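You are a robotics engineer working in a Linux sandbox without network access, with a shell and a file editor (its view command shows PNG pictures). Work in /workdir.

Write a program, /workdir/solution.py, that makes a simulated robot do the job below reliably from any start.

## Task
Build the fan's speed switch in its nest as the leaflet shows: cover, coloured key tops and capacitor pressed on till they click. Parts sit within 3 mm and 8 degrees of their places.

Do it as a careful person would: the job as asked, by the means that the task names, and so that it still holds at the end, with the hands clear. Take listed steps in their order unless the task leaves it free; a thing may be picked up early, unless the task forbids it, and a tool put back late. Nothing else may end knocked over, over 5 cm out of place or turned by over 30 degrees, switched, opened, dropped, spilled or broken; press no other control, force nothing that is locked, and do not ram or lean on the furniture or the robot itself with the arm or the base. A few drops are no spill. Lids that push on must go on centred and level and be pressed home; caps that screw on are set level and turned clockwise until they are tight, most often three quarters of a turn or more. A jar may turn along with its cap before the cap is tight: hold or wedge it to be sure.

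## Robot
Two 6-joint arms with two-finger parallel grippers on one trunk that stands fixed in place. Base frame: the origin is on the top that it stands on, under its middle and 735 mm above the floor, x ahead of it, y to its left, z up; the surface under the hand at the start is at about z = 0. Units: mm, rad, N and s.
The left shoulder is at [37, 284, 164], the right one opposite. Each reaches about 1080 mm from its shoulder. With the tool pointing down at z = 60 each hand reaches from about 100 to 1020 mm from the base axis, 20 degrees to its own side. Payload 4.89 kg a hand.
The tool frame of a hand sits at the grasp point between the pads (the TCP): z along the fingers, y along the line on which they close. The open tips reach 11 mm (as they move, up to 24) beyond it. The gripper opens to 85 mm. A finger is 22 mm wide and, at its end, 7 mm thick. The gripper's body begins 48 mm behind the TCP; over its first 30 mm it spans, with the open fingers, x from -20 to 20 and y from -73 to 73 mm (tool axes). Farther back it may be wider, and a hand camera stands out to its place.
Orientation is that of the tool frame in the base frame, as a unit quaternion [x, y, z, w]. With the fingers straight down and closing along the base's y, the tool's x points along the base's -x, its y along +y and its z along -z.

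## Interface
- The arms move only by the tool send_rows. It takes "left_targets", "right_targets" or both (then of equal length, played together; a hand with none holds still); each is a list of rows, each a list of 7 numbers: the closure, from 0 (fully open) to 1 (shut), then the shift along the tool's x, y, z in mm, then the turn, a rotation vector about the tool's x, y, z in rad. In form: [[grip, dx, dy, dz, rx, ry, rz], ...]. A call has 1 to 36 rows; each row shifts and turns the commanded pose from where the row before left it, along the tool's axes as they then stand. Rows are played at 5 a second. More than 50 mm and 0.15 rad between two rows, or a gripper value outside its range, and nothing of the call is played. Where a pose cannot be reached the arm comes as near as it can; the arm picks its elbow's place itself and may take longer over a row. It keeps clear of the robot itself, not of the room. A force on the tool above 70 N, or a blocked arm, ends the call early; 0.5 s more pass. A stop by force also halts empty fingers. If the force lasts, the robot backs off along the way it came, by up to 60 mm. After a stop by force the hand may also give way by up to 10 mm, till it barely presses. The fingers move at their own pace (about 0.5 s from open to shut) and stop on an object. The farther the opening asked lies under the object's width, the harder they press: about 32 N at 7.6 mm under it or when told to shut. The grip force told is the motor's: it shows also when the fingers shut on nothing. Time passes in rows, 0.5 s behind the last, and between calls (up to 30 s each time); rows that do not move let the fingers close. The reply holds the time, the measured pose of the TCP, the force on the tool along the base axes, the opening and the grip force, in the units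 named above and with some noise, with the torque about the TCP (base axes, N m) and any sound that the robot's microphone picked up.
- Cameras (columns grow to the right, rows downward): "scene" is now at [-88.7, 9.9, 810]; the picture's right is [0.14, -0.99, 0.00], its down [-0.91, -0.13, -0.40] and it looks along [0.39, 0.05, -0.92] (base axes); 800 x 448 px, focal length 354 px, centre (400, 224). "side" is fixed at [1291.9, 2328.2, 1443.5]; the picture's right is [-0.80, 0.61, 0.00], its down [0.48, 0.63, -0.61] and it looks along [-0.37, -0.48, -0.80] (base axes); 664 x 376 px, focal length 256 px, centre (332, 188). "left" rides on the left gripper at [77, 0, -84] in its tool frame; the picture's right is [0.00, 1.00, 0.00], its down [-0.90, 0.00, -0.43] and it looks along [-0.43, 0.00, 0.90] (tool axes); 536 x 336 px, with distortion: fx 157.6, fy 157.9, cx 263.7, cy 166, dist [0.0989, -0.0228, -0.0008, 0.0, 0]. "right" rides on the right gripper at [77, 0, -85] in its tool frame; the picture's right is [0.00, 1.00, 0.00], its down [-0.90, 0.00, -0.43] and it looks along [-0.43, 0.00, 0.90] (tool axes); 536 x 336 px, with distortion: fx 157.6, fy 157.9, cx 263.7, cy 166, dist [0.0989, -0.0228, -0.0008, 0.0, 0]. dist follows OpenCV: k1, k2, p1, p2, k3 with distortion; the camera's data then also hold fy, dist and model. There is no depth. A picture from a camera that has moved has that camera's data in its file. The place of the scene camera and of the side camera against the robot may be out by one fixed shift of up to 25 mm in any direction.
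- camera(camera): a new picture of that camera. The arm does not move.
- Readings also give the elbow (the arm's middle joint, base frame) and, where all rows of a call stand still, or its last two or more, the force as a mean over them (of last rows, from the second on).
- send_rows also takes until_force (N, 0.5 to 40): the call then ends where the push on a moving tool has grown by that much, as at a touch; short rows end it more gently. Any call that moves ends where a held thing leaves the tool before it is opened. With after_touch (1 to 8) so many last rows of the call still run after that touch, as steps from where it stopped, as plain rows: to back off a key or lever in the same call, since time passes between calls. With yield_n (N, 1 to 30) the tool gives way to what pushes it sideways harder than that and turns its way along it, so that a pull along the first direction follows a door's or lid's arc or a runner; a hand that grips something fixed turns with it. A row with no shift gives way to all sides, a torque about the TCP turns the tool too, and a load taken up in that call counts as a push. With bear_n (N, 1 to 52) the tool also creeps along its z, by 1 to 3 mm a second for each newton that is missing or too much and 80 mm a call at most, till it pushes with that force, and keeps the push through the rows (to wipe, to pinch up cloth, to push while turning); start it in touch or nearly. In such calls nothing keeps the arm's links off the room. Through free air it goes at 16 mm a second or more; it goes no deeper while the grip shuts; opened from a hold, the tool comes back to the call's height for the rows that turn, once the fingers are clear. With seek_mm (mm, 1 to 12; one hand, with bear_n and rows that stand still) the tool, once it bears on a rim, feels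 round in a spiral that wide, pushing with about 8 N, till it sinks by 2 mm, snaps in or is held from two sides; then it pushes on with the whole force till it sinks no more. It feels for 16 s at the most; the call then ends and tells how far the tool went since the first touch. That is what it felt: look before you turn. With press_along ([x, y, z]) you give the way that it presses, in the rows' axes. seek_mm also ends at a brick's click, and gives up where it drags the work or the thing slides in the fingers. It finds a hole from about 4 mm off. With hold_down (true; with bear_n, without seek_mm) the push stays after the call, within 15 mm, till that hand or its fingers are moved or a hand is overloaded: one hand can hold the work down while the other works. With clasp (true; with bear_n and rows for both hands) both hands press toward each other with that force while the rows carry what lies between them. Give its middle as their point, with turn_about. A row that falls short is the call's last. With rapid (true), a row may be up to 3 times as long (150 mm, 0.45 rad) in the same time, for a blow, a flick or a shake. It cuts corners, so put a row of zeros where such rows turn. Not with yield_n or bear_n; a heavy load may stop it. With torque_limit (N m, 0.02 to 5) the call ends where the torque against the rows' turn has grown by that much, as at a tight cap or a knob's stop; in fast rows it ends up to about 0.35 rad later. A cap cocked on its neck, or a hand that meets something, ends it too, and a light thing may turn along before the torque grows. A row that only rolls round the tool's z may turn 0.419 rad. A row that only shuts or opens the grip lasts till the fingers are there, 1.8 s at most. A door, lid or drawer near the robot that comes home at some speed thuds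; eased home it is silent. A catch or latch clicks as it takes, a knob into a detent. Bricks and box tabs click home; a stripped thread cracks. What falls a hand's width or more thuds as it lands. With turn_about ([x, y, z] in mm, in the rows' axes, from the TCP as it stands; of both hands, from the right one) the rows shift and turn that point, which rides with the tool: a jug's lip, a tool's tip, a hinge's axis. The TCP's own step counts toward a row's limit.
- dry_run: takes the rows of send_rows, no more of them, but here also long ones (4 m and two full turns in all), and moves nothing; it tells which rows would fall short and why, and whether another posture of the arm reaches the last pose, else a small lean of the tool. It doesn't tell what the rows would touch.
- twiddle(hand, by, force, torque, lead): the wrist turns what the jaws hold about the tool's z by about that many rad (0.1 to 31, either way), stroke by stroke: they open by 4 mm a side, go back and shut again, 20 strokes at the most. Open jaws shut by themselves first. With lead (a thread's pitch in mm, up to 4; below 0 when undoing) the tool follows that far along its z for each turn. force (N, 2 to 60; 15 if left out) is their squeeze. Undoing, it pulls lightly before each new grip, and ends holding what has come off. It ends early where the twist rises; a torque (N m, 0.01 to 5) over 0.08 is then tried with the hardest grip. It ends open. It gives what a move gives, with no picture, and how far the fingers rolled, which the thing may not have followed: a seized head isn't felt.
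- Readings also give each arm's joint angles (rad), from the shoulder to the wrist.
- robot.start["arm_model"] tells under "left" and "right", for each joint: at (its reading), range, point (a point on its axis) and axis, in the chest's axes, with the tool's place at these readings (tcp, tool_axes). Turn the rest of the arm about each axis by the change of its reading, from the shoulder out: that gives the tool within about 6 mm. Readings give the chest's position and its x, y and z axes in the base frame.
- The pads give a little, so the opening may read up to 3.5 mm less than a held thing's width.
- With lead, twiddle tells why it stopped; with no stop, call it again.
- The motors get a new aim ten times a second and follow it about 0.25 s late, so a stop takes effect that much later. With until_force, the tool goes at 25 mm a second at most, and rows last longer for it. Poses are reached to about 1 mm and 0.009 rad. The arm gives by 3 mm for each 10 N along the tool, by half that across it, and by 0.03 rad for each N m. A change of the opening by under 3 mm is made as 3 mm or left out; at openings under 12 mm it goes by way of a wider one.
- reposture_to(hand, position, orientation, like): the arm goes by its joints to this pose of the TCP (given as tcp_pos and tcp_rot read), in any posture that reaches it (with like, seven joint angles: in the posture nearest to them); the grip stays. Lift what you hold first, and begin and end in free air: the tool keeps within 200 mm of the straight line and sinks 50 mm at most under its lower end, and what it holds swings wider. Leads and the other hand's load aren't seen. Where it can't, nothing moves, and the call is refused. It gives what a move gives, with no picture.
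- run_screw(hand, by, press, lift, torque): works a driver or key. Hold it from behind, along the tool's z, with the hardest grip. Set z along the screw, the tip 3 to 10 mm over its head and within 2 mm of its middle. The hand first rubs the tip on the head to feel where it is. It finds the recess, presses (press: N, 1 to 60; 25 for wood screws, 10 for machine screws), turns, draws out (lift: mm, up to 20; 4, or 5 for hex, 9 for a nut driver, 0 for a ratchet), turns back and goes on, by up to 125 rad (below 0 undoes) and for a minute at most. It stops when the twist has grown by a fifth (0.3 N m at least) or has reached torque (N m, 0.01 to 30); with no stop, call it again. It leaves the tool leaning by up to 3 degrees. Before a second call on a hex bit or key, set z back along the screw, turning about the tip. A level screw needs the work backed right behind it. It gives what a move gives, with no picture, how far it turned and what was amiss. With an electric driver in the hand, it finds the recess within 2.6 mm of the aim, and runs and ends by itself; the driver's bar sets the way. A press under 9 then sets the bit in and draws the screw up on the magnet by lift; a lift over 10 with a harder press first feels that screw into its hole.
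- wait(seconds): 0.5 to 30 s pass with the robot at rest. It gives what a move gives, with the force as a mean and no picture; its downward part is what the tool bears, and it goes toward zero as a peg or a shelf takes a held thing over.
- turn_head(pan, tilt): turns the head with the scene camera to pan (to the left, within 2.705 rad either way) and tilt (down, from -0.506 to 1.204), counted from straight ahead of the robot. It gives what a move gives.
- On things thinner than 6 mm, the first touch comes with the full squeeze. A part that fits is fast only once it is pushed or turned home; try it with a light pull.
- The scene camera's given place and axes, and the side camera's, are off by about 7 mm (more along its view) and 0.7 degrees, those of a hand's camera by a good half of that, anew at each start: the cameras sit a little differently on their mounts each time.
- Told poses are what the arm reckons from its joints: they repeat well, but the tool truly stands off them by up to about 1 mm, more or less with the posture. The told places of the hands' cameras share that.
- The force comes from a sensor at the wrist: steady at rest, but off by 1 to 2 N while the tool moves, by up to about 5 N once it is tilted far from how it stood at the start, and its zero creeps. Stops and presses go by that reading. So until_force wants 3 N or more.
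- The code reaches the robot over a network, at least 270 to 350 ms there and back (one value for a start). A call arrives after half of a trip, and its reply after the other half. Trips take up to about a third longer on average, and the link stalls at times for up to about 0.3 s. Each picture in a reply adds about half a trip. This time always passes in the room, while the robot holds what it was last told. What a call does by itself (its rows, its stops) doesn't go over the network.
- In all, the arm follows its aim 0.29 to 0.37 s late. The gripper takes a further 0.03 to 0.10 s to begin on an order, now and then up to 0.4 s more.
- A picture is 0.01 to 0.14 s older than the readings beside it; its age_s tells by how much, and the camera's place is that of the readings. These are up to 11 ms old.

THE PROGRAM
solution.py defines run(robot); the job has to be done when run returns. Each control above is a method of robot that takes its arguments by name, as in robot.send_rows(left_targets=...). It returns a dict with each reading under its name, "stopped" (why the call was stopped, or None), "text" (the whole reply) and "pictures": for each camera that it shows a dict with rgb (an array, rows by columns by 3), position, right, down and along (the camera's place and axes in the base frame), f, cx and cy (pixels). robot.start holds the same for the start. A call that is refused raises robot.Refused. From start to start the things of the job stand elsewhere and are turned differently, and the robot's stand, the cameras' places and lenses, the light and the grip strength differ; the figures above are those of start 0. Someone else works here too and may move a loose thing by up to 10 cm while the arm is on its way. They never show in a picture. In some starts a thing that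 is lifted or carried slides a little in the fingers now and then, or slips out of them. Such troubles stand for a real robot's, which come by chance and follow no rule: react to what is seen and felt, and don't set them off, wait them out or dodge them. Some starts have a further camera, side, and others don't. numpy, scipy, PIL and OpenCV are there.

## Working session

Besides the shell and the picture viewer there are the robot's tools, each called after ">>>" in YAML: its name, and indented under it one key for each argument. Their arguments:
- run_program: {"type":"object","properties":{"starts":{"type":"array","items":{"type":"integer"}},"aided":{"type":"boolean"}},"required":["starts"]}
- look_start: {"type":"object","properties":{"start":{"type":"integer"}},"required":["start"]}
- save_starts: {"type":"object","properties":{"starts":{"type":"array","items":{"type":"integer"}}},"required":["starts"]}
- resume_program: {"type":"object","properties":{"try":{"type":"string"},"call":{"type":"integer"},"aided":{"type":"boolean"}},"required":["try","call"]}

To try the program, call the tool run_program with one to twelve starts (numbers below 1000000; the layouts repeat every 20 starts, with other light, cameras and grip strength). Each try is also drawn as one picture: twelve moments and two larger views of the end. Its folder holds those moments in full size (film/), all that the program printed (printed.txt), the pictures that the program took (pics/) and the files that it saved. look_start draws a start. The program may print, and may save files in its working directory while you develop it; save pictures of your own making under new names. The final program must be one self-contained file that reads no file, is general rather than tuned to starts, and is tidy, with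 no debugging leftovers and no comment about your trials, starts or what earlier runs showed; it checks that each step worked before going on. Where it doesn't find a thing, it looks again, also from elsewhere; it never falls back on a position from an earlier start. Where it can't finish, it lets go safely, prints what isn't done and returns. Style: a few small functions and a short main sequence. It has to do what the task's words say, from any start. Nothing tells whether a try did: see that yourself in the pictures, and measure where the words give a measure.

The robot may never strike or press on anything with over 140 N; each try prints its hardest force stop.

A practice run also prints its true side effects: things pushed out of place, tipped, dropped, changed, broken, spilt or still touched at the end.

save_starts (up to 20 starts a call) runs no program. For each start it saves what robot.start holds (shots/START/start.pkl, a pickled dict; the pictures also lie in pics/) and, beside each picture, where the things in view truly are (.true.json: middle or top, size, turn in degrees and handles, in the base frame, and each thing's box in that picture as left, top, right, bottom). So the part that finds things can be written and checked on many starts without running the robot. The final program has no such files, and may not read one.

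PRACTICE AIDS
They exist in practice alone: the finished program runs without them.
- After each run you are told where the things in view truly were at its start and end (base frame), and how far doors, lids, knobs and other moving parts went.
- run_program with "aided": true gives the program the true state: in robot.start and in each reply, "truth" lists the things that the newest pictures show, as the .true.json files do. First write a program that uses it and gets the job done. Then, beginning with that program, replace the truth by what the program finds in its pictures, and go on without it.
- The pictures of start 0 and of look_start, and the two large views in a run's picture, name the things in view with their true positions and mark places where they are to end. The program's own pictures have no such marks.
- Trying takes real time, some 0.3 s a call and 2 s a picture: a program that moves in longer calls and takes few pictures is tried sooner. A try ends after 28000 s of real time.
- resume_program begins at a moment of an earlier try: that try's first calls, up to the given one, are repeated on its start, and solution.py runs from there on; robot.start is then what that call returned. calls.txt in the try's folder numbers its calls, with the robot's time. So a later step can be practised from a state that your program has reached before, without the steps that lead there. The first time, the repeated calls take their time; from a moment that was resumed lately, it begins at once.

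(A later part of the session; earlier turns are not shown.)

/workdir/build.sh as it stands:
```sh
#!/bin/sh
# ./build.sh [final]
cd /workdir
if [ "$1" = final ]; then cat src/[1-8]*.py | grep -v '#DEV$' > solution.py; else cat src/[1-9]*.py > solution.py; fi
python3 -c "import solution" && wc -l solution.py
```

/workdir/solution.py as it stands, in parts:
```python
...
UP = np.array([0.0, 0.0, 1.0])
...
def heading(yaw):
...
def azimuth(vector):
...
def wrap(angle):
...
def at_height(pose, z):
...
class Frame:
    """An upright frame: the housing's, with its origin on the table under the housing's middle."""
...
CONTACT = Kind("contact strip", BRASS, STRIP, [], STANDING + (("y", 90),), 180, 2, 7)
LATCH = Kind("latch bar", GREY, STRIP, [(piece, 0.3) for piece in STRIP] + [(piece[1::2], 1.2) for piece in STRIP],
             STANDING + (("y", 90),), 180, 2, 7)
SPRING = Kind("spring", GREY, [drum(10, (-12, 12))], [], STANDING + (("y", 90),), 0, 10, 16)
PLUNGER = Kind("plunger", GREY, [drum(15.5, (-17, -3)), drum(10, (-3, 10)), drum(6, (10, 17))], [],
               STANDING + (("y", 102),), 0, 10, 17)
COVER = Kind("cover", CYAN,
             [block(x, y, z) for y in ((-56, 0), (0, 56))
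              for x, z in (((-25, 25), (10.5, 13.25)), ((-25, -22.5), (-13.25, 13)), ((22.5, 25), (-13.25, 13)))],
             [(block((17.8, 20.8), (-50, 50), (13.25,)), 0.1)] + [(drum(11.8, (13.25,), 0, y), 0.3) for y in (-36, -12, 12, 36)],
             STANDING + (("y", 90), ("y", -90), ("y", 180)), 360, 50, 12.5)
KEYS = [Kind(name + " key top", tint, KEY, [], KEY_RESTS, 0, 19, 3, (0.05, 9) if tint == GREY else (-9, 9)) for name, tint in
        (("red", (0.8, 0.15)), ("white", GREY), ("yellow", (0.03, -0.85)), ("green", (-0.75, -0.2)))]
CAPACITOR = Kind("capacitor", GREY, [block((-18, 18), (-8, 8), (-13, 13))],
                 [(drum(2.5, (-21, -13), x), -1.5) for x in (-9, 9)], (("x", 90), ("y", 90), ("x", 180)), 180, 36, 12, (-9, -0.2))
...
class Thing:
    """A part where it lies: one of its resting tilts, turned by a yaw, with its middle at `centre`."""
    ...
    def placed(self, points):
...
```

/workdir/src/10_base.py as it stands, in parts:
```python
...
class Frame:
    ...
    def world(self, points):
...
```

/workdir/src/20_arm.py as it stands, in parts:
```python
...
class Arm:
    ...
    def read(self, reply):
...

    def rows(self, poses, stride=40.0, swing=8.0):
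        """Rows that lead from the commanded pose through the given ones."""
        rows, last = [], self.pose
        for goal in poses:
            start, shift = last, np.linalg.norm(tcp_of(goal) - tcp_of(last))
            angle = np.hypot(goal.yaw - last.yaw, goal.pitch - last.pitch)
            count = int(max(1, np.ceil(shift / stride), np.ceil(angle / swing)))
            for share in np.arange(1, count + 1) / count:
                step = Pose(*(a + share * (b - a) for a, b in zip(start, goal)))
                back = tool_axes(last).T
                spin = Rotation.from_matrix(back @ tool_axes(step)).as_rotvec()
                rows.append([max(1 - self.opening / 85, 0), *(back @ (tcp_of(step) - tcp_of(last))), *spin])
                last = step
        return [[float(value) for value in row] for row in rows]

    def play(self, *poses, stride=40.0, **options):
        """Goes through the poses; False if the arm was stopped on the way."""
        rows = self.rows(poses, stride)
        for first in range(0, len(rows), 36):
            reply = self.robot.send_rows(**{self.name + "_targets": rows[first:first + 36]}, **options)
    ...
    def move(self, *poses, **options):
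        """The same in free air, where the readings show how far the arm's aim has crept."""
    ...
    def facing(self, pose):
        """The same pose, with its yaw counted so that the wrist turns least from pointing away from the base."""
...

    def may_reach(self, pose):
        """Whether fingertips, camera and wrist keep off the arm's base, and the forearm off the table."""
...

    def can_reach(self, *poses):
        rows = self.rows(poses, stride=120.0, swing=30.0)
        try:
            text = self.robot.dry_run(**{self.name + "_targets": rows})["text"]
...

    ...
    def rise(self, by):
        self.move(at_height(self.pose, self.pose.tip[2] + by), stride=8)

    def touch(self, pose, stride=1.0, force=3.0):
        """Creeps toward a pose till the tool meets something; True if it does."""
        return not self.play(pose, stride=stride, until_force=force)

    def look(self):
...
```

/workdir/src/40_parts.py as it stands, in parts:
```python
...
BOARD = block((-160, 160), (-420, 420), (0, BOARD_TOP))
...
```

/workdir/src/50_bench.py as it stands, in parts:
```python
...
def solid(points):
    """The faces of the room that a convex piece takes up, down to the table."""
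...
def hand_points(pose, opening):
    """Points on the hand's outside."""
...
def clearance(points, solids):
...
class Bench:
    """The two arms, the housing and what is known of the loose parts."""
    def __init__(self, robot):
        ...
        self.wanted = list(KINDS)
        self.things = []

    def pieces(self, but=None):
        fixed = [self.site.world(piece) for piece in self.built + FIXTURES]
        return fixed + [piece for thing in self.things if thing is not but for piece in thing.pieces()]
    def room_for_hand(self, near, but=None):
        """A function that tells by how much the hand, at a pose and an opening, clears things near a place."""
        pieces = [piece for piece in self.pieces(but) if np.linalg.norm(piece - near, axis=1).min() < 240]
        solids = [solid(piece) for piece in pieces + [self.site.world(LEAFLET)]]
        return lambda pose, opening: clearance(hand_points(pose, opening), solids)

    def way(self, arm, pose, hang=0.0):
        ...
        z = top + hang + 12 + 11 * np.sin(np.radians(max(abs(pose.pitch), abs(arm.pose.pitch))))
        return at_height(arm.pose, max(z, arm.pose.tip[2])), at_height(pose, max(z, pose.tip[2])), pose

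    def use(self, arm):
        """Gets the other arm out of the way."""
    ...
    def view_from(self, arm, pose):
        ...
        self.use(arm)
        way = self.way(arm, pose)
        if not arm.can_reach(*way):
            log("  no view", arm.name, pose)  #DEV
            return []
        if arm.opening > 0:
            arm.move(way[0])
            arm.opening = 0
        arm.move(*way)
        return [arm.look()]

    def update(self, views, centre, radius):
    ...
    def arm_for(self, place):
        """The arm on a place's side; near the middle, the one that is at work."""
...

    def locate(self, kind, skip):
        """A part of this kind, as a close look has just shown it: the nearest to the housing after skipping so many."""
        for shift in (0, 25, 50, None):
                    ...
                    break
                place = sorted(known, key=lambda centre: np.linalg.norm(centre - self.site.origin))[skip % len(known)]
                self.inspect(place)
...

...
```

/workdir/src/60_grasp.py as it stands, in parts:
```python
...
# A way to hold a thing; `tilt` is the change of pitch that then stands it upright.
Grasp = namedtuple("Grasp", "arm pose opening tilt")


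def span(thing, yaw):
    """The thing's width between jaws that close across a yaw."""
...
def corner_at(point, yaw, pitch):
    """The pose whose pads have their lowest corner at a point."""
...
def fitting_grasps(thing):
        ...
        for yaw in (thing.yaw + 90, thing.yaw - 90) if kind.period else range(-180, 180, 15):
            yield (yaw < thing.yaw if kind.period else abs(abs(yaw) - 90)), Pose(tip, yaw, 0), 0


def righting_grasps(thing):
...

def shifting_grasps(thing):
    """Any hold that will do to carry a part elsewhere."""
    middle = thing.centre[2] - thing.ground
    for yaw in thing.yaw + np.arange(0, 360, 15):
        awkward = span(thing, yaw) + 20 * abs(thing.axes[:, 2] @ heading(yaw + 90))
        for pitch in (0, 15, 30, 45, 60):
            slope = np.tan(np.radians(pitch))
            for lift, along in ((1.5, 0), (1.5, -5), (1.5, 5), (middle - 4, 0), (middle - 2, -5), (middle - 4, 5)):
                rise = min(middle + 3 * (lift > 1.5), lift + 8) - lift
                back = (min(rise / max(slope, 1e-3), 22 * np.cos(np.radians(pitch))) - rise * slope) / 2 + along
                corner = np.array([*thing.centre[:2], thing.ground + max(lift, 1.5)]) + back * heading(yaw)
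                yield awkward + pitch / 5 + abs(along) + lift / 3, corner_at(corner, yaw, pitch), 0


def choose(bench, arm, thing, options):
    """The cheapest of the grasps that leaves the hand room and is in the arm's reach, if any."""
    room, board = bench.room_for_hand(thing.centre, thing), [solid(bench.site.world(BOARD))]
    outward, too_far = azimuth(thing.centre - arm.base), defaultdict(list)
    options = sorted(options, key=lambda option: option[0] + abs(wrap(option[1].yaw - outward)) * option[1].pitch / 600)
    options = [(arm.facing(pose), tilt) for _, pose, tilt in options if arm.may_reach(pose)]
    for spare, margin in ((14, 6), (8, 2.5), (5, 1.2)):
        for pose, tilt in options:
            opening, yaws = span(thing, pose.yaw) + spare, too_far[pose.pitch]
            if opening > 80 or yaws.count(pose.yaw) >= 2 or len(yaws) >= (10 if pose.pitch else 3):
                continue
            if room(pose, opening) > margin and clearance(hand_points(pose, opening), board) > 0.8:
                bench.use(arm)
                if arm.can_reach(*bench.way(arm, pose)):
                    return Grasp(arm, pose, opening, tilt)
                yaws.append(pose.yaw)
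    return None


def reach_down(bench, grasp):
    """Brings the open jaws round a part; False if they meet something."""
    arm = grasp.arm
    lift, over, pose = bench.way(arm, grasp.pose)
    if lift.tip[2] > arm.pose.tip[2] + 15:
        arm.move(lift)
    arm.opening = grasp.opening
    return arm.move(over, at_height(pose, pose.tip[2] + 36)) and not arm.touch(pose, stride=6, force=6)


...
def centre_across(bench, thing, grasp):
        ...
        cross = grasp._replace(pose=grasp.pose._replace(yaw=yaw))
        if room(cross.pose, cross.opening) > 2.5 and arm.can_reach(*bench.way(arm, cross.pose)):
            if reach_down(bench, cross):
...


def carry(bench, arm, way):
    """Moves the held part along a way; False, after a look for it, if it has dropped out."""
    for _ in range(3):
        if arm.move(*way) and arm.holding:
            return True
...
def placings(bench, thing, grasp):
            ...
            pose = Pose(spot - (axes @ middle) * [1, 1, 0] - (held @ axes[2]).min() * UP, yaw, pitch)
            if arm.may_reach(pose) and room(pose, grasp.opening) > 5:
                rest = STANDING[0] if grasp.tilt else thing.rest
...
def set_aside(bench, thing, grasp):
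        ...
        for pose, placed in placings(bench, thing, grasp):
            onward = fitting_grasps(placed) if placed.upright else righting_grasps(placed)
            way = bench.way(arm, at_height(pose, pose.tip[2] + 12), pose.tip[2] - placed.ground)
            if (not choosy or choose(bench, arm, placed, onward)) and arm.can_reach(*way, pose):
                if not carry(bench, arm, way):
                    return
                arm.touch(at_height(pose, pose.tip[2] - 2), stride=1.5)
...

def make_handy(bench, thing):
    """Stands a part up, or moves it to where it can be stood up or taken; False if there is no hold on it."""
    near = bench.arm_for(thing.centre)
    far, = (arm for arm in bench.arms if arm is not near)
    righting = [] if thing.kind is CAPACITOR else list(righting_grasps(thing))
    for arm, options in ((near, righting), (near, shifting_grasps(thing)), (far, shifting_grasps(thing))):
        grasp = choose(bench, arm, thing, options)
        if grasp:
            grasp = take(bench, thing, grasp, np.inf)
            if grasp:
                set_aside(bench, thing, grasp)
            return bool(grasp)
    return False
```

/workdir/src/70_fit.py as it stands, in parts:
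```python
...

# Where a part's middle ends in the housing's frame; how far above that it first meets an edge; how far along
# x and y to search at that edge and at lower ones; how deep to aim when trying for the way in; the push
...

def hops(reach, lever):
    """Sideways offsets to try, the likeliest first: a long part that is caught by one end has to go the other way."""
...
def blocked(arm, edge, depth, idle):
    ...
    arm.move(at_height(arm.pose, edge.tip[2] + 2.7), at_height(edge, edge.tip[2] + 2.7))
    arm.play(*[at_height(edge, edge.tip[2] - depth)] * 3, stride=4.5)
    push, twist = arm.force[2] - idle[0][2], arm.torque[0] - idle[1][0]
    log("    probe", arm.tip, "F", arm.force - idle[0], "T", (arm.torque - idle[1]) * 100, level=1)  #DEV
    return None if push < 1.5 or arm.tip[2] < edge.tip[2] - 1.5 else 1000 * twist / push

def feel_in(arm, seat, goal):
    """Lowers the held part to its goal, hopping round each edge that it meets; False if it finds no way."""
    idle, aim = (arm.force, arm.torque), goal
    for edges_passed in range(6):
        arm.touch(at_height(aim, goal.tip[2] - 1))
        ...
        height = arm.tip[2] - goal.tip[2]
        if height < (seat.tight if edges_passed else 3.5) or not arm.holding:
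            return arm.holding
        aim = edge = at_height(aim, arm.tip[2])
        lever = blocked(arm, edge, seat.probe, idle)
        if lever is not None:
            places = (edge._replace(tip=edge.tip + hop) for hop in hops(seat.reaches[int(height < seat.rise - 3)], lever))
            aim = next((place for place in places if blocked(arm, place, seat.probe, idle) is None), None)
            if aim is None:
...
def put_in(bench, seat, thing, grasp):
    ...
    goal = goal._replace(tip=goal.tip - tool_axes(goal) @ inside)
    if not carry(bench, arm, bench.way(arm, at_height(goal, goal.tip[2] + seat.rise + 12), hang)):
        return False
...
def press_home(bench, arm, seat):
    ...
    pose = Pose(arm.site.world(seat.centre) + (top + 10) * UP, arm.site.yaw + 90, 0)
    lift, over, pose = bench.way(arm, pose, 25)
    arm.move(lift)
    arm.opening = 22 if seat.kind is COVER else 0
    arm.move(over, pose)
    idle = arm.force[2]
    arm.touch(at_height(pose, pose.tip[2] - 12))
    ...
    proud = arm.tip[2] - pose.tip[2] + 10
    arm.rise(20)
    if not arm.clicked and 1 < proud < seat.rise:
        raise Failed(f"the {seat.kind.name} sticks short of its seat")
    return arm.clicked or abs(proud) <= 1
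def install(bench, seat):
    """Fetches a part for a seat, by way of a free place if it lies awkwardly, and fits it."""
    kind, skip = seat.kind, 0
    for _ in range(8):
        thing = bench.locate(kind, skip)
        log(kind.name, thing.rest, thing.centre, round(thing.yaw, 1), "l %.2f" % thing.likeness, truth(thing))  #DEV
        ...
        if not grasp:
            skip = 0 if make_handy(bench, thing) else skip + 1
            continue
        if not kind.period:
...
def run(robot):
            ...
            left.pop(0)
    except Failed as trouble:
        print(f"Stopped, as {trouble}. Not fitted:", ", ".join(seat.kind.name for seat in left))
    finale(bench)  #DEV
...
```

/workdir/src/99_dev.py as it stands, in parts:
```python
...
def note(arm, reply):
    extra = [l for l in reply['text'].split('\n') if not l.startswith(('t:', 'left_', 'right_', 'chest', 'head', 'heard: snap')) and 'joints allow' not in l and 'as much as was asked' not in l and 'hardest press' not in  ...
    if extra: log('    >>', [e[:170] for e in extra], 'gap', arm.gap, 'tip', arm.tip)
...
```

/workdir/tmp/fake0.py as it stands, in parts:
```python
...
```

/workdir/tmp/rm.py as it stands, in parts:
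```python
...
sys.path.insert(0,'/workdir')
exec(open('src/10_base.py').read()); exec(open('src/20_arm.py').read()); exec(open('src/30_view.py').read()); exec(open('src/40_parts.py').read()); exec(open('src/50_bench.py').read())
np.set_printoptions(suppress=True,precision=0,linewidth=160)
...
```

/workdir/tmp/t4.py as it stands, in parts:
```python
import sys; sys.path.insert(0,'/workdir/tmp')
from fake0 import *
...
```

```bash
cd /workdir; cat > tmp/ed.py <<'E'
def sub(p,a,b):
    p='/workdir/src/'+p; s=open(p).read(); assert s.count(a)==1,(p,a,s.count(a)); open(p,'w').write(s.replace(a,b))
E
python3 - <<'E'
import sys; sys.path.insert(0,'/workdir/tmp')
from ed import sub
# rows: no needless still rows
sub('20_arm.py','''    def rows(self, poses, stride=40.0, swing=8.0):
        """Rows that lead from the commanded pose through the given ones."""
        rows, last = [], self.pose
''','''    def rows(self, poses, stride=40.0, swing=8.0, dwell=0):
        """Rows that lead from the commanded pose through the given ones, and so many more that stand still."""
        rows, last, closure = [], self.pose, max(1 - self.opening / 85, 0)
''')
sub('20_arm.py','''            count = int(max(1, np.ceil(shift / stride), np.ceil(angle / swing)))
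            for share in np.arange(1, count + 1) / count:
''','''            count = int(np.ceil(max(shift / stride, angle / swing) - 1e-6))
            for share in np.linspace(0, 1, count + 1)[1:]:
''')
sub('20_arm.py','rows.append([max(1 - self.opening / 85, 0), *','rows.append([closure, *')
sub('20_arm.py','''        return [[float(value) for value in row] for row in rows]

    def play(self, *poses, stride=40.0, **options):
        """Goes through the poses; False if the arm was stopped on the way."""
        rows = self.rows(poses, stride)
''','''        rows += [[closure] + [0] * 6] * max(dwell, not rows)
        return [[float(value) for value in row] for row in rows]

    def play(self, *poses, stride=40.0, dwell=0, **options):
        """Goes through the poses; False if the arm was stopped on the way."""
        rows = self.rows(poses, stride, dwell=dwell)
''')
sub('70_fit.py','arm.play(*[at_height(edge, edge.tip[2] - depth)] * 3, stride=4.5)','arm.play(at_height(edge, edge.tip[2] - depth), stride=4.5, dwell=2)')
sub('20_arm.py','''    def may_reach(self, pose):''','''    def ascent(self, pose, z):
        """The poses from a pose up to a height. Close to its base the arm has to draw outward first."""
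        offset = (pose.tip - self.base)[:2]
        out = pose._replace(tip=pose.tip + max(0, 122 - np.linalg.norm(offset)) * (heading(azimuth(offset)) + UP))
        return [pose, out, at_height(out, max(z, out.tip[2]))]

    def may_reach(self, pose):''')
sub('20_arm.py','''        self.move(at_height(self.pose, self.pose.tip[2] + by), stride=8)

    def touch(self, pose, stride=1.0, force=3.0):
        """Creeps toward a pose till the tool meets something; True if it does."""
        return not self.play(pose, stride=stride, until_force=force)
''','''        self.move(*self.ascent(self.pose, self.pose.tip[2] + by), stride=8)

    def touch(self, *poses, stride=1.0, force=3.0):
        """Creeps through the poses till the tool meets something; True if it does."""
        return not self.play(*poses, stride=stride, until_force=force)
''')
sub('50_bench.py','''        return at_height(arm.pose, max(z, arm.pose.tip[2])), at_height(pose, max(z, pose.tip[2])), pose
''','''        return arm.ascent(arm.pose, z) + arm.ascent(pose, z)[::-1]

    def travel(self, arm, pose, opening):
        """Brings the empty hand to a pose, setting its jaws once they are clear of everything."""
        way = self.way(arm, pose)
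        if opening != arm.opening and way[2].tip[2] > arm.pose.tip[2] + 5:
            arm.move(*way[:3])
        arm.opening = opening
        return arm.move(*self.way(arm, pose))
''')
sub('50_bench.py','''        way = self.way(arm, pose)
        if not arm.can_reach(*way):
            log("  no view", arm.name, pose)  #DEV
            return []
        if arm.opening > 0:
            arm.move(way[0])
            arm.opening = 0
        arm.move(*way)
        return [arm.look()]
''','''        if not arm.can_reach(*self.way(arm, pose)):
            log("  no view", arm.name, pose)  #DEV
            return []
        self.travel(arm, pose, 0)
        return [arm.look()]
''')
sub('50_bench.py','''        self.things = []

''','''        self.things = []
        self.barred = []                # poses that the hand has failed to get to

''')
sub('60_grasp.py','''    arm = grasp.arm
    lift, over, pose = bench.way(arm, grasp.pose)
    if lift.tip[2] > arm.pose.tip[2] + 15:
        arm.move(lift)
    arm.opening = grasp.opening
    return arm.move(over, at_height(pose, pose.tip[2] + 36)) and not arm.touch(pose, stride=6, force=6)
''','''    over, *down = grasp.arm.ascent(grasp.pose, grasp.pose.tip[2] + 36)[::-1]
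    if bench.travel(grasp.arm, over, grasp.opening) and not grasp.arm.touch(*down, stride=6, force=6):
        return True
    bench.barred.append(grasp.pose)
    return False
''')
sub('70_fit.py','''    lift, over, pose = bench.way(arm, pose, 25)
    arm.move(lift)
    arm.opening = 22 if seat.kind is COVER else 0
    arm.move(over, pose)
''','''    arm.rise(20)
    bench.travel(arm, pose, 22 if seat.kind is COVER else 0)
''')
sub('60_grasp.py','''((1.5, 0), (1.5, -5), (1.5, 5), (middle - 4, 0), (middle - 2, -5), (middle - 4, 5)):''',
'''((1.5, 0), (1.5, -5), (1.5, 5), (middle - 4, 0), (middle - 2, -5), (middle - 4, 5), (middle + 1.5, 0)):''')
sub('60_grasp.py','''def choose(bench, arm, thing, options):
    """The cheapest of the grasps that leaves the hand room and is in the arm's reach, if any."""''',
'''def choose(bench, arm, thing, options, leeways=LEEWAYS):
    """The cheapest of the grasps that leaves the hand room and is in the arm's reach, if any."""''')
sub('60_grasp.py','''    options = [(arm.facing(pose), tilt) for _, pose, tilt in options if arm.may_reach(pose)]
    for spare, margin in ((14, 6), (8, 2.5), (5, 1.2)):
''','''    options = [(arm.facing(pose), tilt) for _, pose, tilt in options if arm.may_reach(pose) and not any(
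        np.linalg.norm(pose.tip - old.tip) < 3 and abs(wrap(pose.yaw - old.yaw)) < 10 for old in bench.barred)]
    for spare, margin in leeways:
''')
sub('60_grasp.py','''if room(pose, opening) > margin and clearance(hand_points(pose, opening), board) > 0.8:''',
'''if min(room(pose, opening), clearance(hand_points(pose, opening) + (margin - 0.8) * UP, board)) > margin:''')
sub('60_grasp.py','''Grasp = namedtuple("Grasp", "arm pose opening tilt")
''','''Grasp = namedtuple("Grasp", "arm pose opening tilt")
LEEWAYS = ((14, 6), (8, 2.5), (5, 1.2))     # how much wider than a thing the jaws open, and the room they need
''')
sub('60_grasp.py','''            onward = fitting_grasps(placed) if placed.upright else righting_grasps(placed)
''','''            onward = fitting_grasps(placed) if placed.upright else [
                option for option in righting_grasps(placed) if abs(option[1].yaw) < 80]
''')
sub('60_grasp.py','choose(bench, arm, placed, onward))','choose(bench, arm, placed, onward, LEEWAYS[:1]))')
sub('60_grasp.py','''    near = bench.arm_for(thing.centre)
    far, = (arm for arm in bench.arms if arm is not near)
    righting = [] if thing.kind is CAPACITOR else list(righting_grasps(thing))
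    for arm, options in ((near, righting), (near, shifting_grasps(thing)), (far, shifting_grasps(thing))):
        grasp = choose(bench, arm, thing, options)
        if grasp:
            grasp = take(bench, thing, grasp, np.inf)
            if grasp:
                set_aside(bench, thing, grasp)
            return bool(grasp)
    return False
''','''    arm = bench.arm_for(thing.centre)
    righting = [] if thing.kind is CAPACITOR else righting_grasps(thing)
    grasp = choose(bench, arm, thing, righting) or choose(bench, arm, thing, shifting_grasps(thing))
    grasp = grasp and take(bench, thing, grasp, np.inf)
    if grasp:
        set_aside(bench, thing, grasp)
    return bool(grasp)
''')
s=open('/workdir/src/70_fit.py').read()
a=s.index('# Where a part'); b=s.index('def hops')
s=s[:a]+'''# Where a part's middle ends in the housing's frame; how far above that it first meets an edge, and below what
# height it has passed them all; how far along x and y to search at the first edge and at lower ones; the push
# that it may need to click; and whether the way in is tight.
Seat = namedtuple("Seat", "kind centre rise clear reaches push tight", defaults=[((2.8, 2.8), (1.9, 1.9)), 0, False])
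PEGS = (36, 12, -12, -36)
STEPS = ([Seat(strip, (x, 0, 24), 29, 7, ((1, 5.5), (1.9, 1))) for strip, x in ((CONTACT, -14.3), (LATCH, 14.3))]
         + [Seat(SPRING, (0, y, 29), 13, 9) for y in PEGS]
         + [Seat(PLUNGER, (0, y, 48), 10, 7) for y in PEGS]
         + [Seat(COVER, (0, 0, 35.25), 24, 8.5, ((2.8, 1), (1, 3.7)), 40)]
         + [Seat(key, (0, y, 64.5), 7, 3.5, push=16) for key, y in zip(KEYS, PEGS)]
         + [Seat(CAPACITOR, (0, -82, 40), 8, 3.5, ((1, 3.7), (1, 1)), 40, True)])


'''+s[b:]
open('/workdir/src/70_fit.py','w').write(s)
sub('70_fit.py','''    idle, aim = (arm.force, arm.torque), goal
    for edges_passed in range(6):''','''    idle, aim, depth = (arm.force, arm.torque), goal, 6 if seat.tight else 1.3
    for edges_passed in range(6):''')
sub('70_fit.py','if height < (seat.tight if edges_passed else 3.5) or not arm.holding:','if height < seat.clear or seat.tight and edges_passed or arm.clicked or not arm.holding:')
sub('70_fit.py','lever = blocked(arm, edge, seat.probe, idle)','lever = blocked(arm, edge, depth, idle)')
sub('70_fit.py','blocked(arm, place, seat.probe, idle)','blocked(arm, place, depth, idle)')
sub('70_fit.py','return None if push < 1.5 or arm.tip','return None if arm.clicked or push < 1.5 or arm.tip')
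sub('70_fit.py','    for _ in range(8):\n        thing = bench.locate','    for _ in range(10):\n        thing = bench.locate')
E
./build.sh; cat > tmp/t5.py <<'E'
import sys; sys.path.insert(0,'/workdir/tmp')
from fake0 import *
import solution as S, time
def bench(x,y,side):
    b=S.Bench(Fake()); b.site=S.Frame([x,y,-0.3],0); b.active=b.arms[side]; return b,b.active
for yaw in (59,62,65):
    b,arm=bench(310,0,0); th=S.Thing(S.SPRING,('y',90),yaw,[135.2,332.3],-0.3); b.things=[th]
    t=time.time(); g=S.choose(b,arm,th,S.shifting_grasps(th)); print(g and (g.pose,g.opening), time.time()-t)
b,arm=bench(359.1,0,0); th=S.Thing(S.SPRING,('x',0),0,[190.1,280.8],-0.9); b.things=[th]
g=S.choose(b,arm,th,S.shifting_grasps(th)); print(g.pose,g.opening)
for x in (310,360):
 for y in (-50,50):
  for yaw in (239,60,140,330):
    b,arm=bench(x,y,0)
    for seat in S.STEPS[:15]: b.built+=[p+seat.centre for p in seat.kind.pieces]
    th=S.Thing(S.CAPACITOR,('x',90),yaw,[397,260],11.7); b.things=[th]
    g=S.choose(b,arm,th,S.shifting_grasps(th)); b.things=[]; arm.opening=0; arm.gap=36
    S.carry=lambda *a:True; t=time.time()
    S.set_aside(b,th,g); p=b.things[0]; g2=S.choose(b,arm,p,S.righting_grasps(p))
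    print('   ',x,y,p.centre.round(),g2 and np.round(g2.pose[1:]),'%.1fs'%(time.time()-t))
E
python3 tmp/t5.py | grep -v "set aside True" | cut -c1-150
```

```text
1103 solution.py
(Pose(tip=array([127.4, 332.4,  14. ]), yaw=np.float64(-1.0000000000000568), pitch=45), np.float64(39.784609690826585)) 0.319760799407959
(Pose(tip=array([127.4, 332. ,  14. ]), yaw=np.float64(2.0000000000000213), pitch=45), np.float64(39.78460969082653)) 0.32198309898376465
(Pose(tip=array([127.5, 331.6,  14. ]), yaw=np.float64(5.0000000000000355), pitch=45), np.float64(39.78460969082653)) 0.3743472099304199
Pose(tip=array([184.4, 286.5,  15.4]), yaw=np.float64(-45.000000000000014), pitch=15) 24.0
    >> [''] gap 85 tip [400.  400.  249.6]
    >> [''] gap 85 tip [400.  400.  249.6]
    >> [''] gap 85 tip [400.  400.  249.6]
    >> [''] gap 85 tip [400.  400.  249.6]
    >> [''] gap 85 tip [400.  400.  249.6]
    >> [''] gap 85 tip [400.  400.  249.6]
    >> [''] gap 85 tip [400.  400.  249.6]
    >> [''] gap 85 tip [400.  400.  249.6]
    >> [''] gap 85 tip [400.  400.  249.6]
    >> [''] gap 85 tip [400.  400.  249.6]
    >> [''] gap 85 tip [400.  400.  249.6]
    310 -50 [210.  30.  20.] [51. 60.] 0.6s
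    >> [''] gap 85 tip [400.  400.  249.6]
    >> [''] gap 85 tip [400.  400.  249.6]
    >> [''] gap 85 tip [400.  400.  249.6]
    >> [''] gap 85 tip [400.  400.  249.6]
    >> [''] gap 85 tip [400.  400.  249.6]
    >> [''] gap 85 tip [400.  400.  249.6]
    >> [''] gap 85 tip [400.  400.  249.6]
    >> [''] gap 85 tip [400.  400.  249.6]
    >> [''] gap 85 tip [400.  400.  249.6]
    >> [''] gap 85 tip [400.  400.  249.6]
    >> [''] gap 85 tip [400.  400.  249.6]
    310 -50 [210.  30.  20.] [51. 60.] 0.6s
    >> [''] gap 85 tip [400.  400.  249.6]
    >> [''] gap 85 tip [400.  400.  249.6]
    >> [''] gap 85 tip [400.  400.  249.6]
    >> [''] gap 85 tip [400.  400.  249.6]
    >> [''] gap 85 tip [400.  400.  249.6]
    >> [''] gap 85 tip [400.  400.  249.6]
    >> [''] gap 85 tip [400.  400.  249.6]
    >> [''] gap 85 tip [400.  400.  249.6]
    >> [''] gap 85 tip [400.  400.  249.6]
    >> [''] gap 85 tip [400.  400.  249.6]
    >> [''] gap 85 tip [400.  400.  249.6]
    310 -50 [210.  30.  20.] [51. 60.] 0.8s
    >> [''] gap 85 tip [400.  400.  249.6]
    >> [''] gap 85 tip [400.  400.  249.6]
    >> [''] gap 85 tip [400.  400.  249.6]
    >> [''] gap 85 tip [400.  400.  249.6]
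    >> [''] gap 85 tip [400.  400.  249.6]
    >> [''] gap 85 tip [400.  400.  249.6]
    >> [''] gap 85 tip [400.  400.  249.6]
    >> [''] gap 85 tip [400.  400.  249.6]
    >> [''] gap 85 tip [400.  400.  249.6]
    >> [''] gap 85 tip [400.  400.  249.6]
    >> [''] gap 85 tip [400.  400.  249.6]
    310 -50 [210.  30.  20.] [51. 60.] 0.7s
    >> [''] gap 85 tip [400.  400.  249.6]
    >> [''] gap 85 tip [400.  400.  249.6]
    >> [''] gap 85 tip [400.  400.  249.6]
    >> [''] gap 85 tip [400.  400.  249.6]
    >> [''] gap 85 tip [400.  400.  249.6]
    >> [''] gap 85 tip [400.  400.  249.6]
    >> [''] gap 85 tip [400.  400.  249.6]
    >> [''] gap 85 tip [400.  400.  249.6]
    >> [''] gap 85 tip [400.  400.  249.6]
    >> [''] gap 85 tip [400.  400.  249.6]
    >> [''] gap 85 tip [400.  400.  249.6]
    >> [''] gap 85 tip [400.  400.  249.6]
    310 50 [210. -30.  20.] [-42.  60.] 1.1s
    >> [''] gap 85 tip [400.  400.  249.6]
    >> [''] gap 85 tip [400.  400.  249.6]
    >> [''] gap 85 tip [400.  400.  249.6]
    >> [''] gap 85 tip [400.  400.  249.6]
    >> [''] gap 85 tip [400.  400.  249.6]
    >> [''] gap 85 tip [400.  400.  249.6]
    >> [''] gap 85 tip [400.  400.  249.6]
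    >> [''] gap 85 tip [400.  400.  249.6]
    >> [''] gap 85 tip [400.  400.  249.6]
    >> [''] gap 85 tip [400.  400.  249.6]
    >> [''] gap 85 tip [400.  400.  249.6]
    >> [''] gap 85 tip [400.  400.  249.6]
    310 50 [210. -30.  20.] [-42.  60.] 1.1s
    >> [''] gap 85 tip [400.  400.  249.6]
    >> [''] gap 85 tip [400.  400.  249.6]
    >> [''] gap 85 tip [400.  400.  249.6]
    >> [''] gap 85 tip [400.  400.  249.6]
    >> [''] gap 85 tip [400.  400.  249.6]
    >> [''] gap 85 tip [400.  400.  249.6]
    >> [''] gap 85 tip [400.  400.  249.6]
    >> [''] gap 85 tip [400.  400.  249.6]
    >> [''] gap 85 tip [400.  400.  249.6]
    >> [''] gap 85 tip [400.  400.  249.6]
    >> [''] gap 85 tip [400.  400.  249.6]
    >> [''] gap 85 tip [400.  400.  249.6]
    310 50 [210. -30.  20.] [-72.  60.] 1.0s
    >> [''] gap 85 tip [400.  400.  249.6]
    >> [''] gap 85 tip [400.  400.  249.6]
    >> [''] gap 85 tip [400.  400.  249.6]
    >> [''] gap 85 tip [400.  400.  249.6]
    >> [''] gap 85 tip [400.  400.  249.6]
    >> [''] gap 85 tip [400.  400.  249.6]
    >> [''] gap 85 tip [400.  400.  249.6]
    >> [''] gap 85 tip [400.  400.  249.6]
    >> [''] gap 85 tip [400.  400.  249.6]
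    >> [''] gap 85 tip [400.  400.  249.6]
    >> [''] gap 85 tip [400.  400.  249.6]
    >> [''] gap 85 tip [400.  400.  249.6]
    310 50 [210. -30.  20.] [-72.  60.] 0.9s
    >> [''] gap 85 tip [400.  400.  249.6]
    >> [''] gap 85 tip [400.  400.  249.6]
    >> [''] gap 85 tip [400.  400.  249.6]
    >> [''] gap 85 tip [400.  400.  249.6]
    >> [''] gap 85 tip [400.  400.  249.6]
    >> [''] gap 85 tip [400.  400.  249.6]
    >> [''] gap 85 tip [400.  400.  249.6]
    >> [''] gap 85 tip [400.  400.  249.6]
    >> [''] gap 85 tip [400.  400.  249.6]
    >> [''] gap 85 tip [400.  400.  249.6]
    >> [''] gap 85 tip [400.  400.  249.6]
    360 -50 [260.  30.  20.] [42. 60.] 0.7s
    >> [''] gap 85 tip [400.  400.  249.6]
    >> [''] gap 85 tip [400.  400.  249.6]
    >> [''] gap 85 tip [400.  400.  249.6]
    >> [''] gap 85 tip [400.  400.  249.6]
    >> [''] gap 85 tip [400.  400.  249.6]
    >> [''] gap 85 tip [400.  400.  249.6]
    >> [''] gap 85 tip [400.  400.  249.6]
    >> [''] gap 85 tip [400.  400.  249.6]
    >> [''] gap 85 tip [400.  400.  249.6]
    >> [''] gap 85 tip [400.  400.  249.6]
    >> [''] gap 85 tip [400.  400.  249.6]
    360 -50 [260.  30.  20.] [72. 52.] 0.6s
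    >> [''] gap 85 tip [400.  400.  249.6]
    >> [''] gap 85 tip [400.  400.  249.6]
    >> [''] gap 85 tip [400.  400.  249.6]
    >> [''] gap 85 tip [400.  400.  249.6]
    >> [''] gap 85 tip [400.  400.  249.6]
    >> [''] gap 85 tip [400.  400.  249.6]
    >> [''] gap 85 tip [400.  400.  249.6]
    >> [''] gap 85 tip [400.  400.  249.6]
    >> [''] gap 85 tip [400.  400.  249.6]
    >> [''] gap 85 tip [400.  400.  249.6]
    >> [''] gap 85 tip [400.  400.  249.6]
    360 -50 [260.  30.  20.] [72. 52.] 0.6s
    >> [''] gap 85 tip [400.  400.  249.6]
    >> [''] gap 85 tip [400.  400.  249.6]
    >> [''] gap 85 tip [400.  400.  249.6]
    >> [''] gap 85 tip [400.  400.  249.6]
    >> [''] gap 85 tip [400.  400.  249.6]
    >> [''] gap 85 tip [400.  400.  249.6]
    >> [''] gap 85 tip [400.  400.  249.6]
    >> [''] gap 85 tip [400.  400.  249.6]
    >> [''] gap 85 tip [400.  400.  249.6]
    >> [''] gap 85 tip [400.  400.  249.6]
    >> [''] gap 85 tip [400.  400.  249.6]
    360 -50 [260.  30.  20.] [72. 52.] 0.5s
    >> [''] gap 85 tip [400.  400.  249.6]
    >> [''] gap 85 tip [400.  400.  249.6]
    >> [''] gap 85 tip [400.  400.  249.6]
    >> [''] gap 85 tip [400.  400.  249.6]
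    >> [''] gap 85 tip [400.  400.  249.6]
    >> [''] gap 85 tip [400.  400.  249.6]
    >> [''] gap 85 tip [400.  400.  249.6]
    >> [''] gap 85 tip [400.  400.  249.6]
    >> [''] gap 85 tip [400.  400.  249.6]
    >> [''] gap 85 tip [400.  400.  249.6]
    >> [''] gap 85 tip [400.  400.  249.6]
    360 50 [260.  10.  20.] [-79.  60.] 0.6s
    >> [''] gap 85 tip [400.  400.  249.6]
    >> [''] gap 85 tip [400.  400.  249.6]
    >> [''] gap 85 tip [400.  400.  249.6]
    >> [''] gap 85 tip [400.  400.  249.6]
    >> [''] gap 85 tip [400.  400.  249.6]
    >> [''] gap 85 tip [400.  400.  249.6]
    >> [''] gap 85 tip [400.  400.  249.6]
    >> [''] gap 85 tip [400.  400.  249.6]
    >> [''] gap 85 tip [400.  400.  249.6]
    >> [''] gap 85 tip [400.  400.  249.6]
    >> [''] gap 85 tip [400.  400.  249.6]
    360 50 [260.  10.  20.] [-79.  60.] 0.5s
    >> [''] gap 85 tip [400.  400.  249.6]
    >> [''] gap 85 tip [400.  400.  249.6]
    >> [''] gap 85 tip [400.  400.  249.6]
    >> [''] gap 85 tip [400.  400.  249.6]
    >> [''] gap 85 tip [400.  400.  249.6]
    >> [''] gap 85 tip [400.  400.  249.6]
    >> [''] gap 85 tip [400.  400.  249.6]
    >> [''] gap 85 tip [400.  400.  249.6]
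    >> [''] gap 85 tip [400.  400.  249.6]
    >> [''] gap 85 tip [400.  400.  249.6]
    >> [''] gap 85 tip [400.  400.  249.6]
    >> [''] gap 85 tip [400.  400.  249.6]
    360 50 [260. -10.  20.] [-65.  60.] 0.9s
    >> [''] gap 85 tip [400.  400.  249.6]
    >> [''] gap 85 tip [400.  400.  249.6]
    >> [''] gap 85 tip [400.  400.  249.6]
    >> [''] gap 85 tip [400.  400.  249.6]
    >> [''] gap 85 tip [400.  400.  249.6]
    >> [''] gap 85 tip [400.  400.  249.6]
    >> [''] gap 85 tip [400.  400.  249.6]
    >> [''] gap 85 tip [400.  400.  249.6]
    >> [''] gap 85 tip [400.  400.  249.6]
    >> [''] gap 85 tip [400.  400.  249.6]
    >> [''] gap 85 tip [400.  400.  249.6]
    >> [''] gap 85 tip [400.  400.  249.6]
    360 50 [260. -10.  20.] [-65.  60.] 1.2s
```

```bash
cd /workdir; python3 - <<'E'
import sys; sys.path.insert(0,'/workdir/tmp')
from ed import sub
sub('99_dev.py',"if not l.startswith(('t:'","if l and not l.startswith(('t:'")
s=open('/workdir/src/60_grasp.py').read()
a=s.index('def shifting_grasps'); b=s.index('def reach_down')
s=s[:a]+'''def shifting_grasps(thing):
    """Any hold that will do to carry a part elsewhere."""
    middle = thing.centre[2] - thing.ground
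    spots = [(1.5, 0), (1.5, -5), (1.5, 5), (middle - 4, 0), (middle - 2, -5), (middle - 4, 5)] + [(middle + 1.5, 0)] * int(middle > 10)
    for offset in range(0, 360, 15):
        yaw = thing.yaw + offset
        awkward = span(thing, yaw) + (0 if thing.upright else 20 * abs(thing.axes[:, 2] @ heading(yaw + 90)) + abs(wrap(4 * offset)) / 12)
        for pitch in (0, 15, 30, 45, 60):
            slope = np.tan(np.radians(pitch))
            for lift, along in spots:
                rise = min(middle + 3 * (lift > 1.5), lift + 8) - lift
                back = (min(rise / max(slope, 1e-3), 22 * np.cos(np.radians(pitch))) - rise * slope) / 2 + along
                corner = np.array([*thing.centre[:2], thing.ground + max(lift, 1.5)]) + back * heading(yaw)
                yield awkward + pitch / 5 + abs(along) + lift / 3, corner_at(corner, yaw, pitch), 0


def choose(bench, arm, thing, options, leeways=LEEWAYS):
    """The cheapest of the grasps that leaves the hand room and is in the arm's reach, if any."""
    room, board = bench.room_for_hand(thing.centre, thing), [solid(bench.site.world(BOARD))]
    outward, too_far = azimuth(thing.centre - arm.base), defaultdict(list)
    grasps = [(cost + extra + abs(wrap(pose.yaw - outward)) * pose.pitch / 600, margin,
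               Grasp(arm, arm.facing(pose), span(thing, pose.yaw) + spare, tilt))
              for cost, pose, tilt in options if arm.may_reach(pose) and not bench.is_barred(pose)
              for extra, spare, margin in leeways]
    for _, margin, grasp in sorted(grasps, key=lambda entry: entry[0]):
        pose, yaws = grasp.pose, too_far[grasp.pose.pitch]
        if grasp.opening > 80 or yaws.count(pose.yaw) >= 3 or len(yaws) >= (12 if pose.pitch else 3):
            continue
        hand = hand_points(pose, grasp.opening)
        if clearance(hand + (margin - 0.8) * UP, board) > margin and room(hand) > margin:
            bench.use(arm)
            if arm.can_reach(*bench.way(arm, pose)):
                return grasp
            yaws.append(pose.yaw)
    return None


'''+s[b:]
open('/workdir/src/60_grasp.py','w').write(s)
sub('60_grasp.py','''LEEWAYS = ((14, 6), (8, 2.5), (5, 1.2))     # how much wider than a thing the jaws open, and the room they need
''','''
# Ever tighter ways to get round a thing: the cost, how much wider the jaws open and the room that they need.
LEEWAYS = ((0, 14, 6), (10, 8, 2.5), (20, 5, 1.2))
''')
sub('60_grasp.py','else abs(abs(yaw) - 90)),','else abs(abs(yaw) - 90) / 10),')
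sub('60_grasp.py','room(cross.pose, cross.opening) > 2.5','room(hand_points(cross.pose, cross.opening)) > 2.5')
sub('60_grasp.py','room(pose, grasp.opening) > 5','room(hand_points(pose, grasp.opening)) > 5')
sub('50_bench.py','''        """A function that tells by how much the hand, at a pose and an opening, clears things near a place."""''',
'''        """A function that tells by how much the hand's points clear the things near a place."""''')
sub('50_bench.py','''lambda pose, opening: clearance(hand_points(pose, opening), solids)
''','''lambda hand: clearance(hand, solids)

    def is_barred(self, pose):
        return any(np.linalg.norm(pose.tip - old.tip) < 3 and abs(wrap(pose.yaw - old.yaw)) < 10 for old in self.barred)
''')
E
./build.sh; python3 tmp/t5.py | grep -v "set aside True" | cut -c1-150 | head -8
```

```text
1111 solution.py
(Pose(tip=array([122.4, 332.5,   9. ]), yaw=np.float64(-0.9999999999999574), pitch=45), np.float64(39.784609690826585)) 0.20011639595031738
(Pose(tip=array([122.7, 335.2,  10.5]), yaw=np.float64(-13.000000000000028), pitch=45), np.float64(39.77041028196288)) 0.15937137603759766
(Pose(tip=array([122.6, 334.5,  10.5]), yaw=np.float64(-9.999999999999922), pitch=45), np.float64(39.77041028196288)) 0.1688394546508789
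Pose(tip=array([184.4, 286.5,  15.4]), yaw=np.float64(-45.000000000000014), pitch=15) 24.0
    310 -50 [210.  30.  20.] [51. 60.] 0.7s
    310 -50 [210.  30.  20.] [51. 60.] 0.7s
    310 -50 [210.  30.  20.] [51. 60.] 0.8s
    310 -50 [210.  30.  20.] [51. 60.] 0.9s
```

```bash
cd /workdir; python3 - <<'E'
import sys; sys.path.insert(0,'/workdir/tmp')
from ed import sub
sub('20_arm.py','''    def can_reach(self, *poses):
        rows = self.rows(poses, stride=120.0, swing=30.0)
''','''    def can_reach(self, *poses, opening=None):
        rows = self.rows(poses, opening or self.opening, stride=120.0, swing=30.0)
''')
sub('20_arm.py','def rows(self, poses, stride=40.0, swing=8.0, dwell=0):','def rows(self, poses, opening, stride, swing=8.0, dwell=0):')
sub('20_arm.py','max(1 - self.opening / 85, 0)','max(1 - opening / 85, 0)')
sub('20_arm.py','self.rows(poses, stride, dwell=dwell)','self.rows(poses, self.opening, stride, dwell=dwell)')
sub('60_grasp.py','''            if arm.can_reach(*bench.way(arm, pose)):
                return grasp''','''            if arm.can_reach(*bench.way(arm, pose), opening=grasp.opening):
                return grasp''')
sub('60_grasp.py','arm.can_reach(*bench.way(arm, cross.pose))','arm.can_reach(*bench.way(arm, cross.pose), opening=cross.opening)')
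E
./build.sh; cat > tmp/t6.py <<'E'
import sys; sys.path.insert(0,'/workdir/tmp')
from fake0 import *
import solution as S, time
from scipy.interpolate import RegularGridInterpolator as I
tab=I(([-70,-40,-25,0,25,40,70],[37,45,52,60]),np.array([[170,160,150,145],[135,115,103,97],[103,100,97,88],[97,91,88,82],[109,97,94,85],[139,112,100,94],[170,160,150,145]]),bounds_error=False,fill_value=170)
for yaw in (57,60,63,66):
  for xy in ([135.2,332.3],[134,332]):
    b=S.Bench(Fake()); b.site=S.Frame([310,0,-0.3],0); arm=b.active=b.arms[0]; th=S.Thing(S.SPRING,('y',90),yaw,xy,-0.3); b.things=[th]
    L=[]
    def cr(*p,opening=0):
        p=p[-1]; o=(p.tip-arm.base)[:2]; ok=np.linalg.norm(o)>tab([S.wrap(p.yaw-S.azimuth(o)),p.pitch])[0]
        L.append((round(p.yaw),p.pitch,int(np.linalg.norm(o)),int(opening),round(p.tip[2]))); return ok
    arm.can_reach=cr
    g=S.choose(b,arm,th,S.shifting_grasps(th)); print(yaw,bool(g),len(L),L[-1])
E
python3 tmp/t6.py
```

```text
1111 solution.py
57 True 22 (-18, 60, 104, 30, 12)
57 True 15 (-18, 60, 103, 33, 12)
60 True 6 (-15, 60, 104, 33, 12)
60 True 15 (-15, 60, 104, 33, 12)
63 True 10 (-12, 60, 105, 33, 12)
63 True 9 (-27, 45, 103, 29, 10)
66 True 7 (-24, 45, 104, 29, 10)
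66 True 3 (-24, 45, 103, 32, 10)
```

```bash
cd /workdir; python3 - <<'E'
import sys; sys.path.insert(0,'/workdir/tmp')
from ed import sub
sub('60_grasp.py','''def carry(bench, arm, way):
    """Moves the held part along a way; False, after a look for it, if it has dropped out."""
    for _ in range(3):
        if arm.move(*way) and arm.holding:''','''def carry(bench, arm, pose, hang):
    """Brings the held part to a pose; False, after a look for it, if it has dropped out."""
    for _ in range(3):
        if arm.move(*bench.way(arm, pose, hang)) and arm.holding:''')
sub('60_grasp.py','''            way = bench.way(arm, at_height(pose, pose.tip[2] + 12), pose.tip[2] - placed.ground)
            if (not choosy or choose(bench, arm, placed, onward, LEEWAYS[:1])) and arm.can_reach(*way, pose):
                if not carry(bench, arm, way):
''','''            hang = pose.tip[2] - placed.ground
            if (not choosy or choose(bench, arm, placed, onward, LEEWAYS[:1])) and arm.can_reach(*bench.way(arm, pose, hang)):
                if not carry(bench, arm, at_height(pose, pose.tip[2] + 12), hang):
''')
sub('70_fit.py','carry(bench, arm, bench.way(arm, at_height(goal, goal.tip[2] + seat.rise + 12), hang))','carry(bench, arm, at_height(goal, goal.tip[2] + seat.rise + 12), hang)')
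s=open('/workdir/src/60_grasp.py').read()
a=s.index('def make_handy')
s=s[:a]+'''def make_handy(bench, awkward):
    """Stands a part up, or moves it to where it can be stood up or taken, or else clears away a neighbour."""
    def distance(thing):
        return np.linalg.norm(thing.centre - awkward.centre)

    for thing in sorted((thing for thing in bench.things if distance(thing) < 75), key=distance):
        arm = bench.arm_for(thing.centre)
        righting = [] if thing.kind is CAPACITOR else righting_grasps(thing)
        grasp = choose(bench, arm, thing, righting) or choose(bench, arm, thing, shifting_grasps(thing))
        if grasp:
            grasp = take(bench, thing, grasp, np.inf)
            return grasp and set_aside(bench, thing, grasp)


'''
open('/workdir/src/60_grasp.py','w').write(s)
sub('70_fit.py','    kind, skip = seat.kind, 0\n','    kind = seat.kind\n')
sub('70_fit.py','bench.locate(kind, skip)','bench.locate(kind)')
sub('70_fit.py','            skip = 0 if make_handy(bench, thing) else skip + 1\n','            make_handy(bench, thing)\n')
sub('50_bench.py','''    def locate(self, kind, skip):
        """A part of this kind, as a close look has just shown it: the nearest to the housing after skipping so many."""''',
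'''    def locate(self, kind):
        """The part of this kind that is nearest to the housing, as a close look has just shown it."""''')
sub('50_bench.py','''place = sorted(known, key=lambda centre: np.linalg.norm(centre - self.site.origin))[skip % len(known)]''',
'''place = min(known, key=lambda centre: np.linalg.norm(centre - self.site.origin))''')
sub('70_fit.py','except Failed as trouble:\n        print(f"Stopped, as {trouble}. Not fitted:"','except (Failed, robot.Refused) as trouble:\n        print(f"Stopped: {trouble}. Not fitted:"')
E
./build.sh; python3 tmp/t5.py | grep -v "set aside True" | cut -c1-150 | tail -2
```

```text
1114 solution.py
    360 50 [260. -10.  20.] [-65.  60.] 0.8s
    360 50 [260. -10.  20.] [-65.  60.] 0.9s
```

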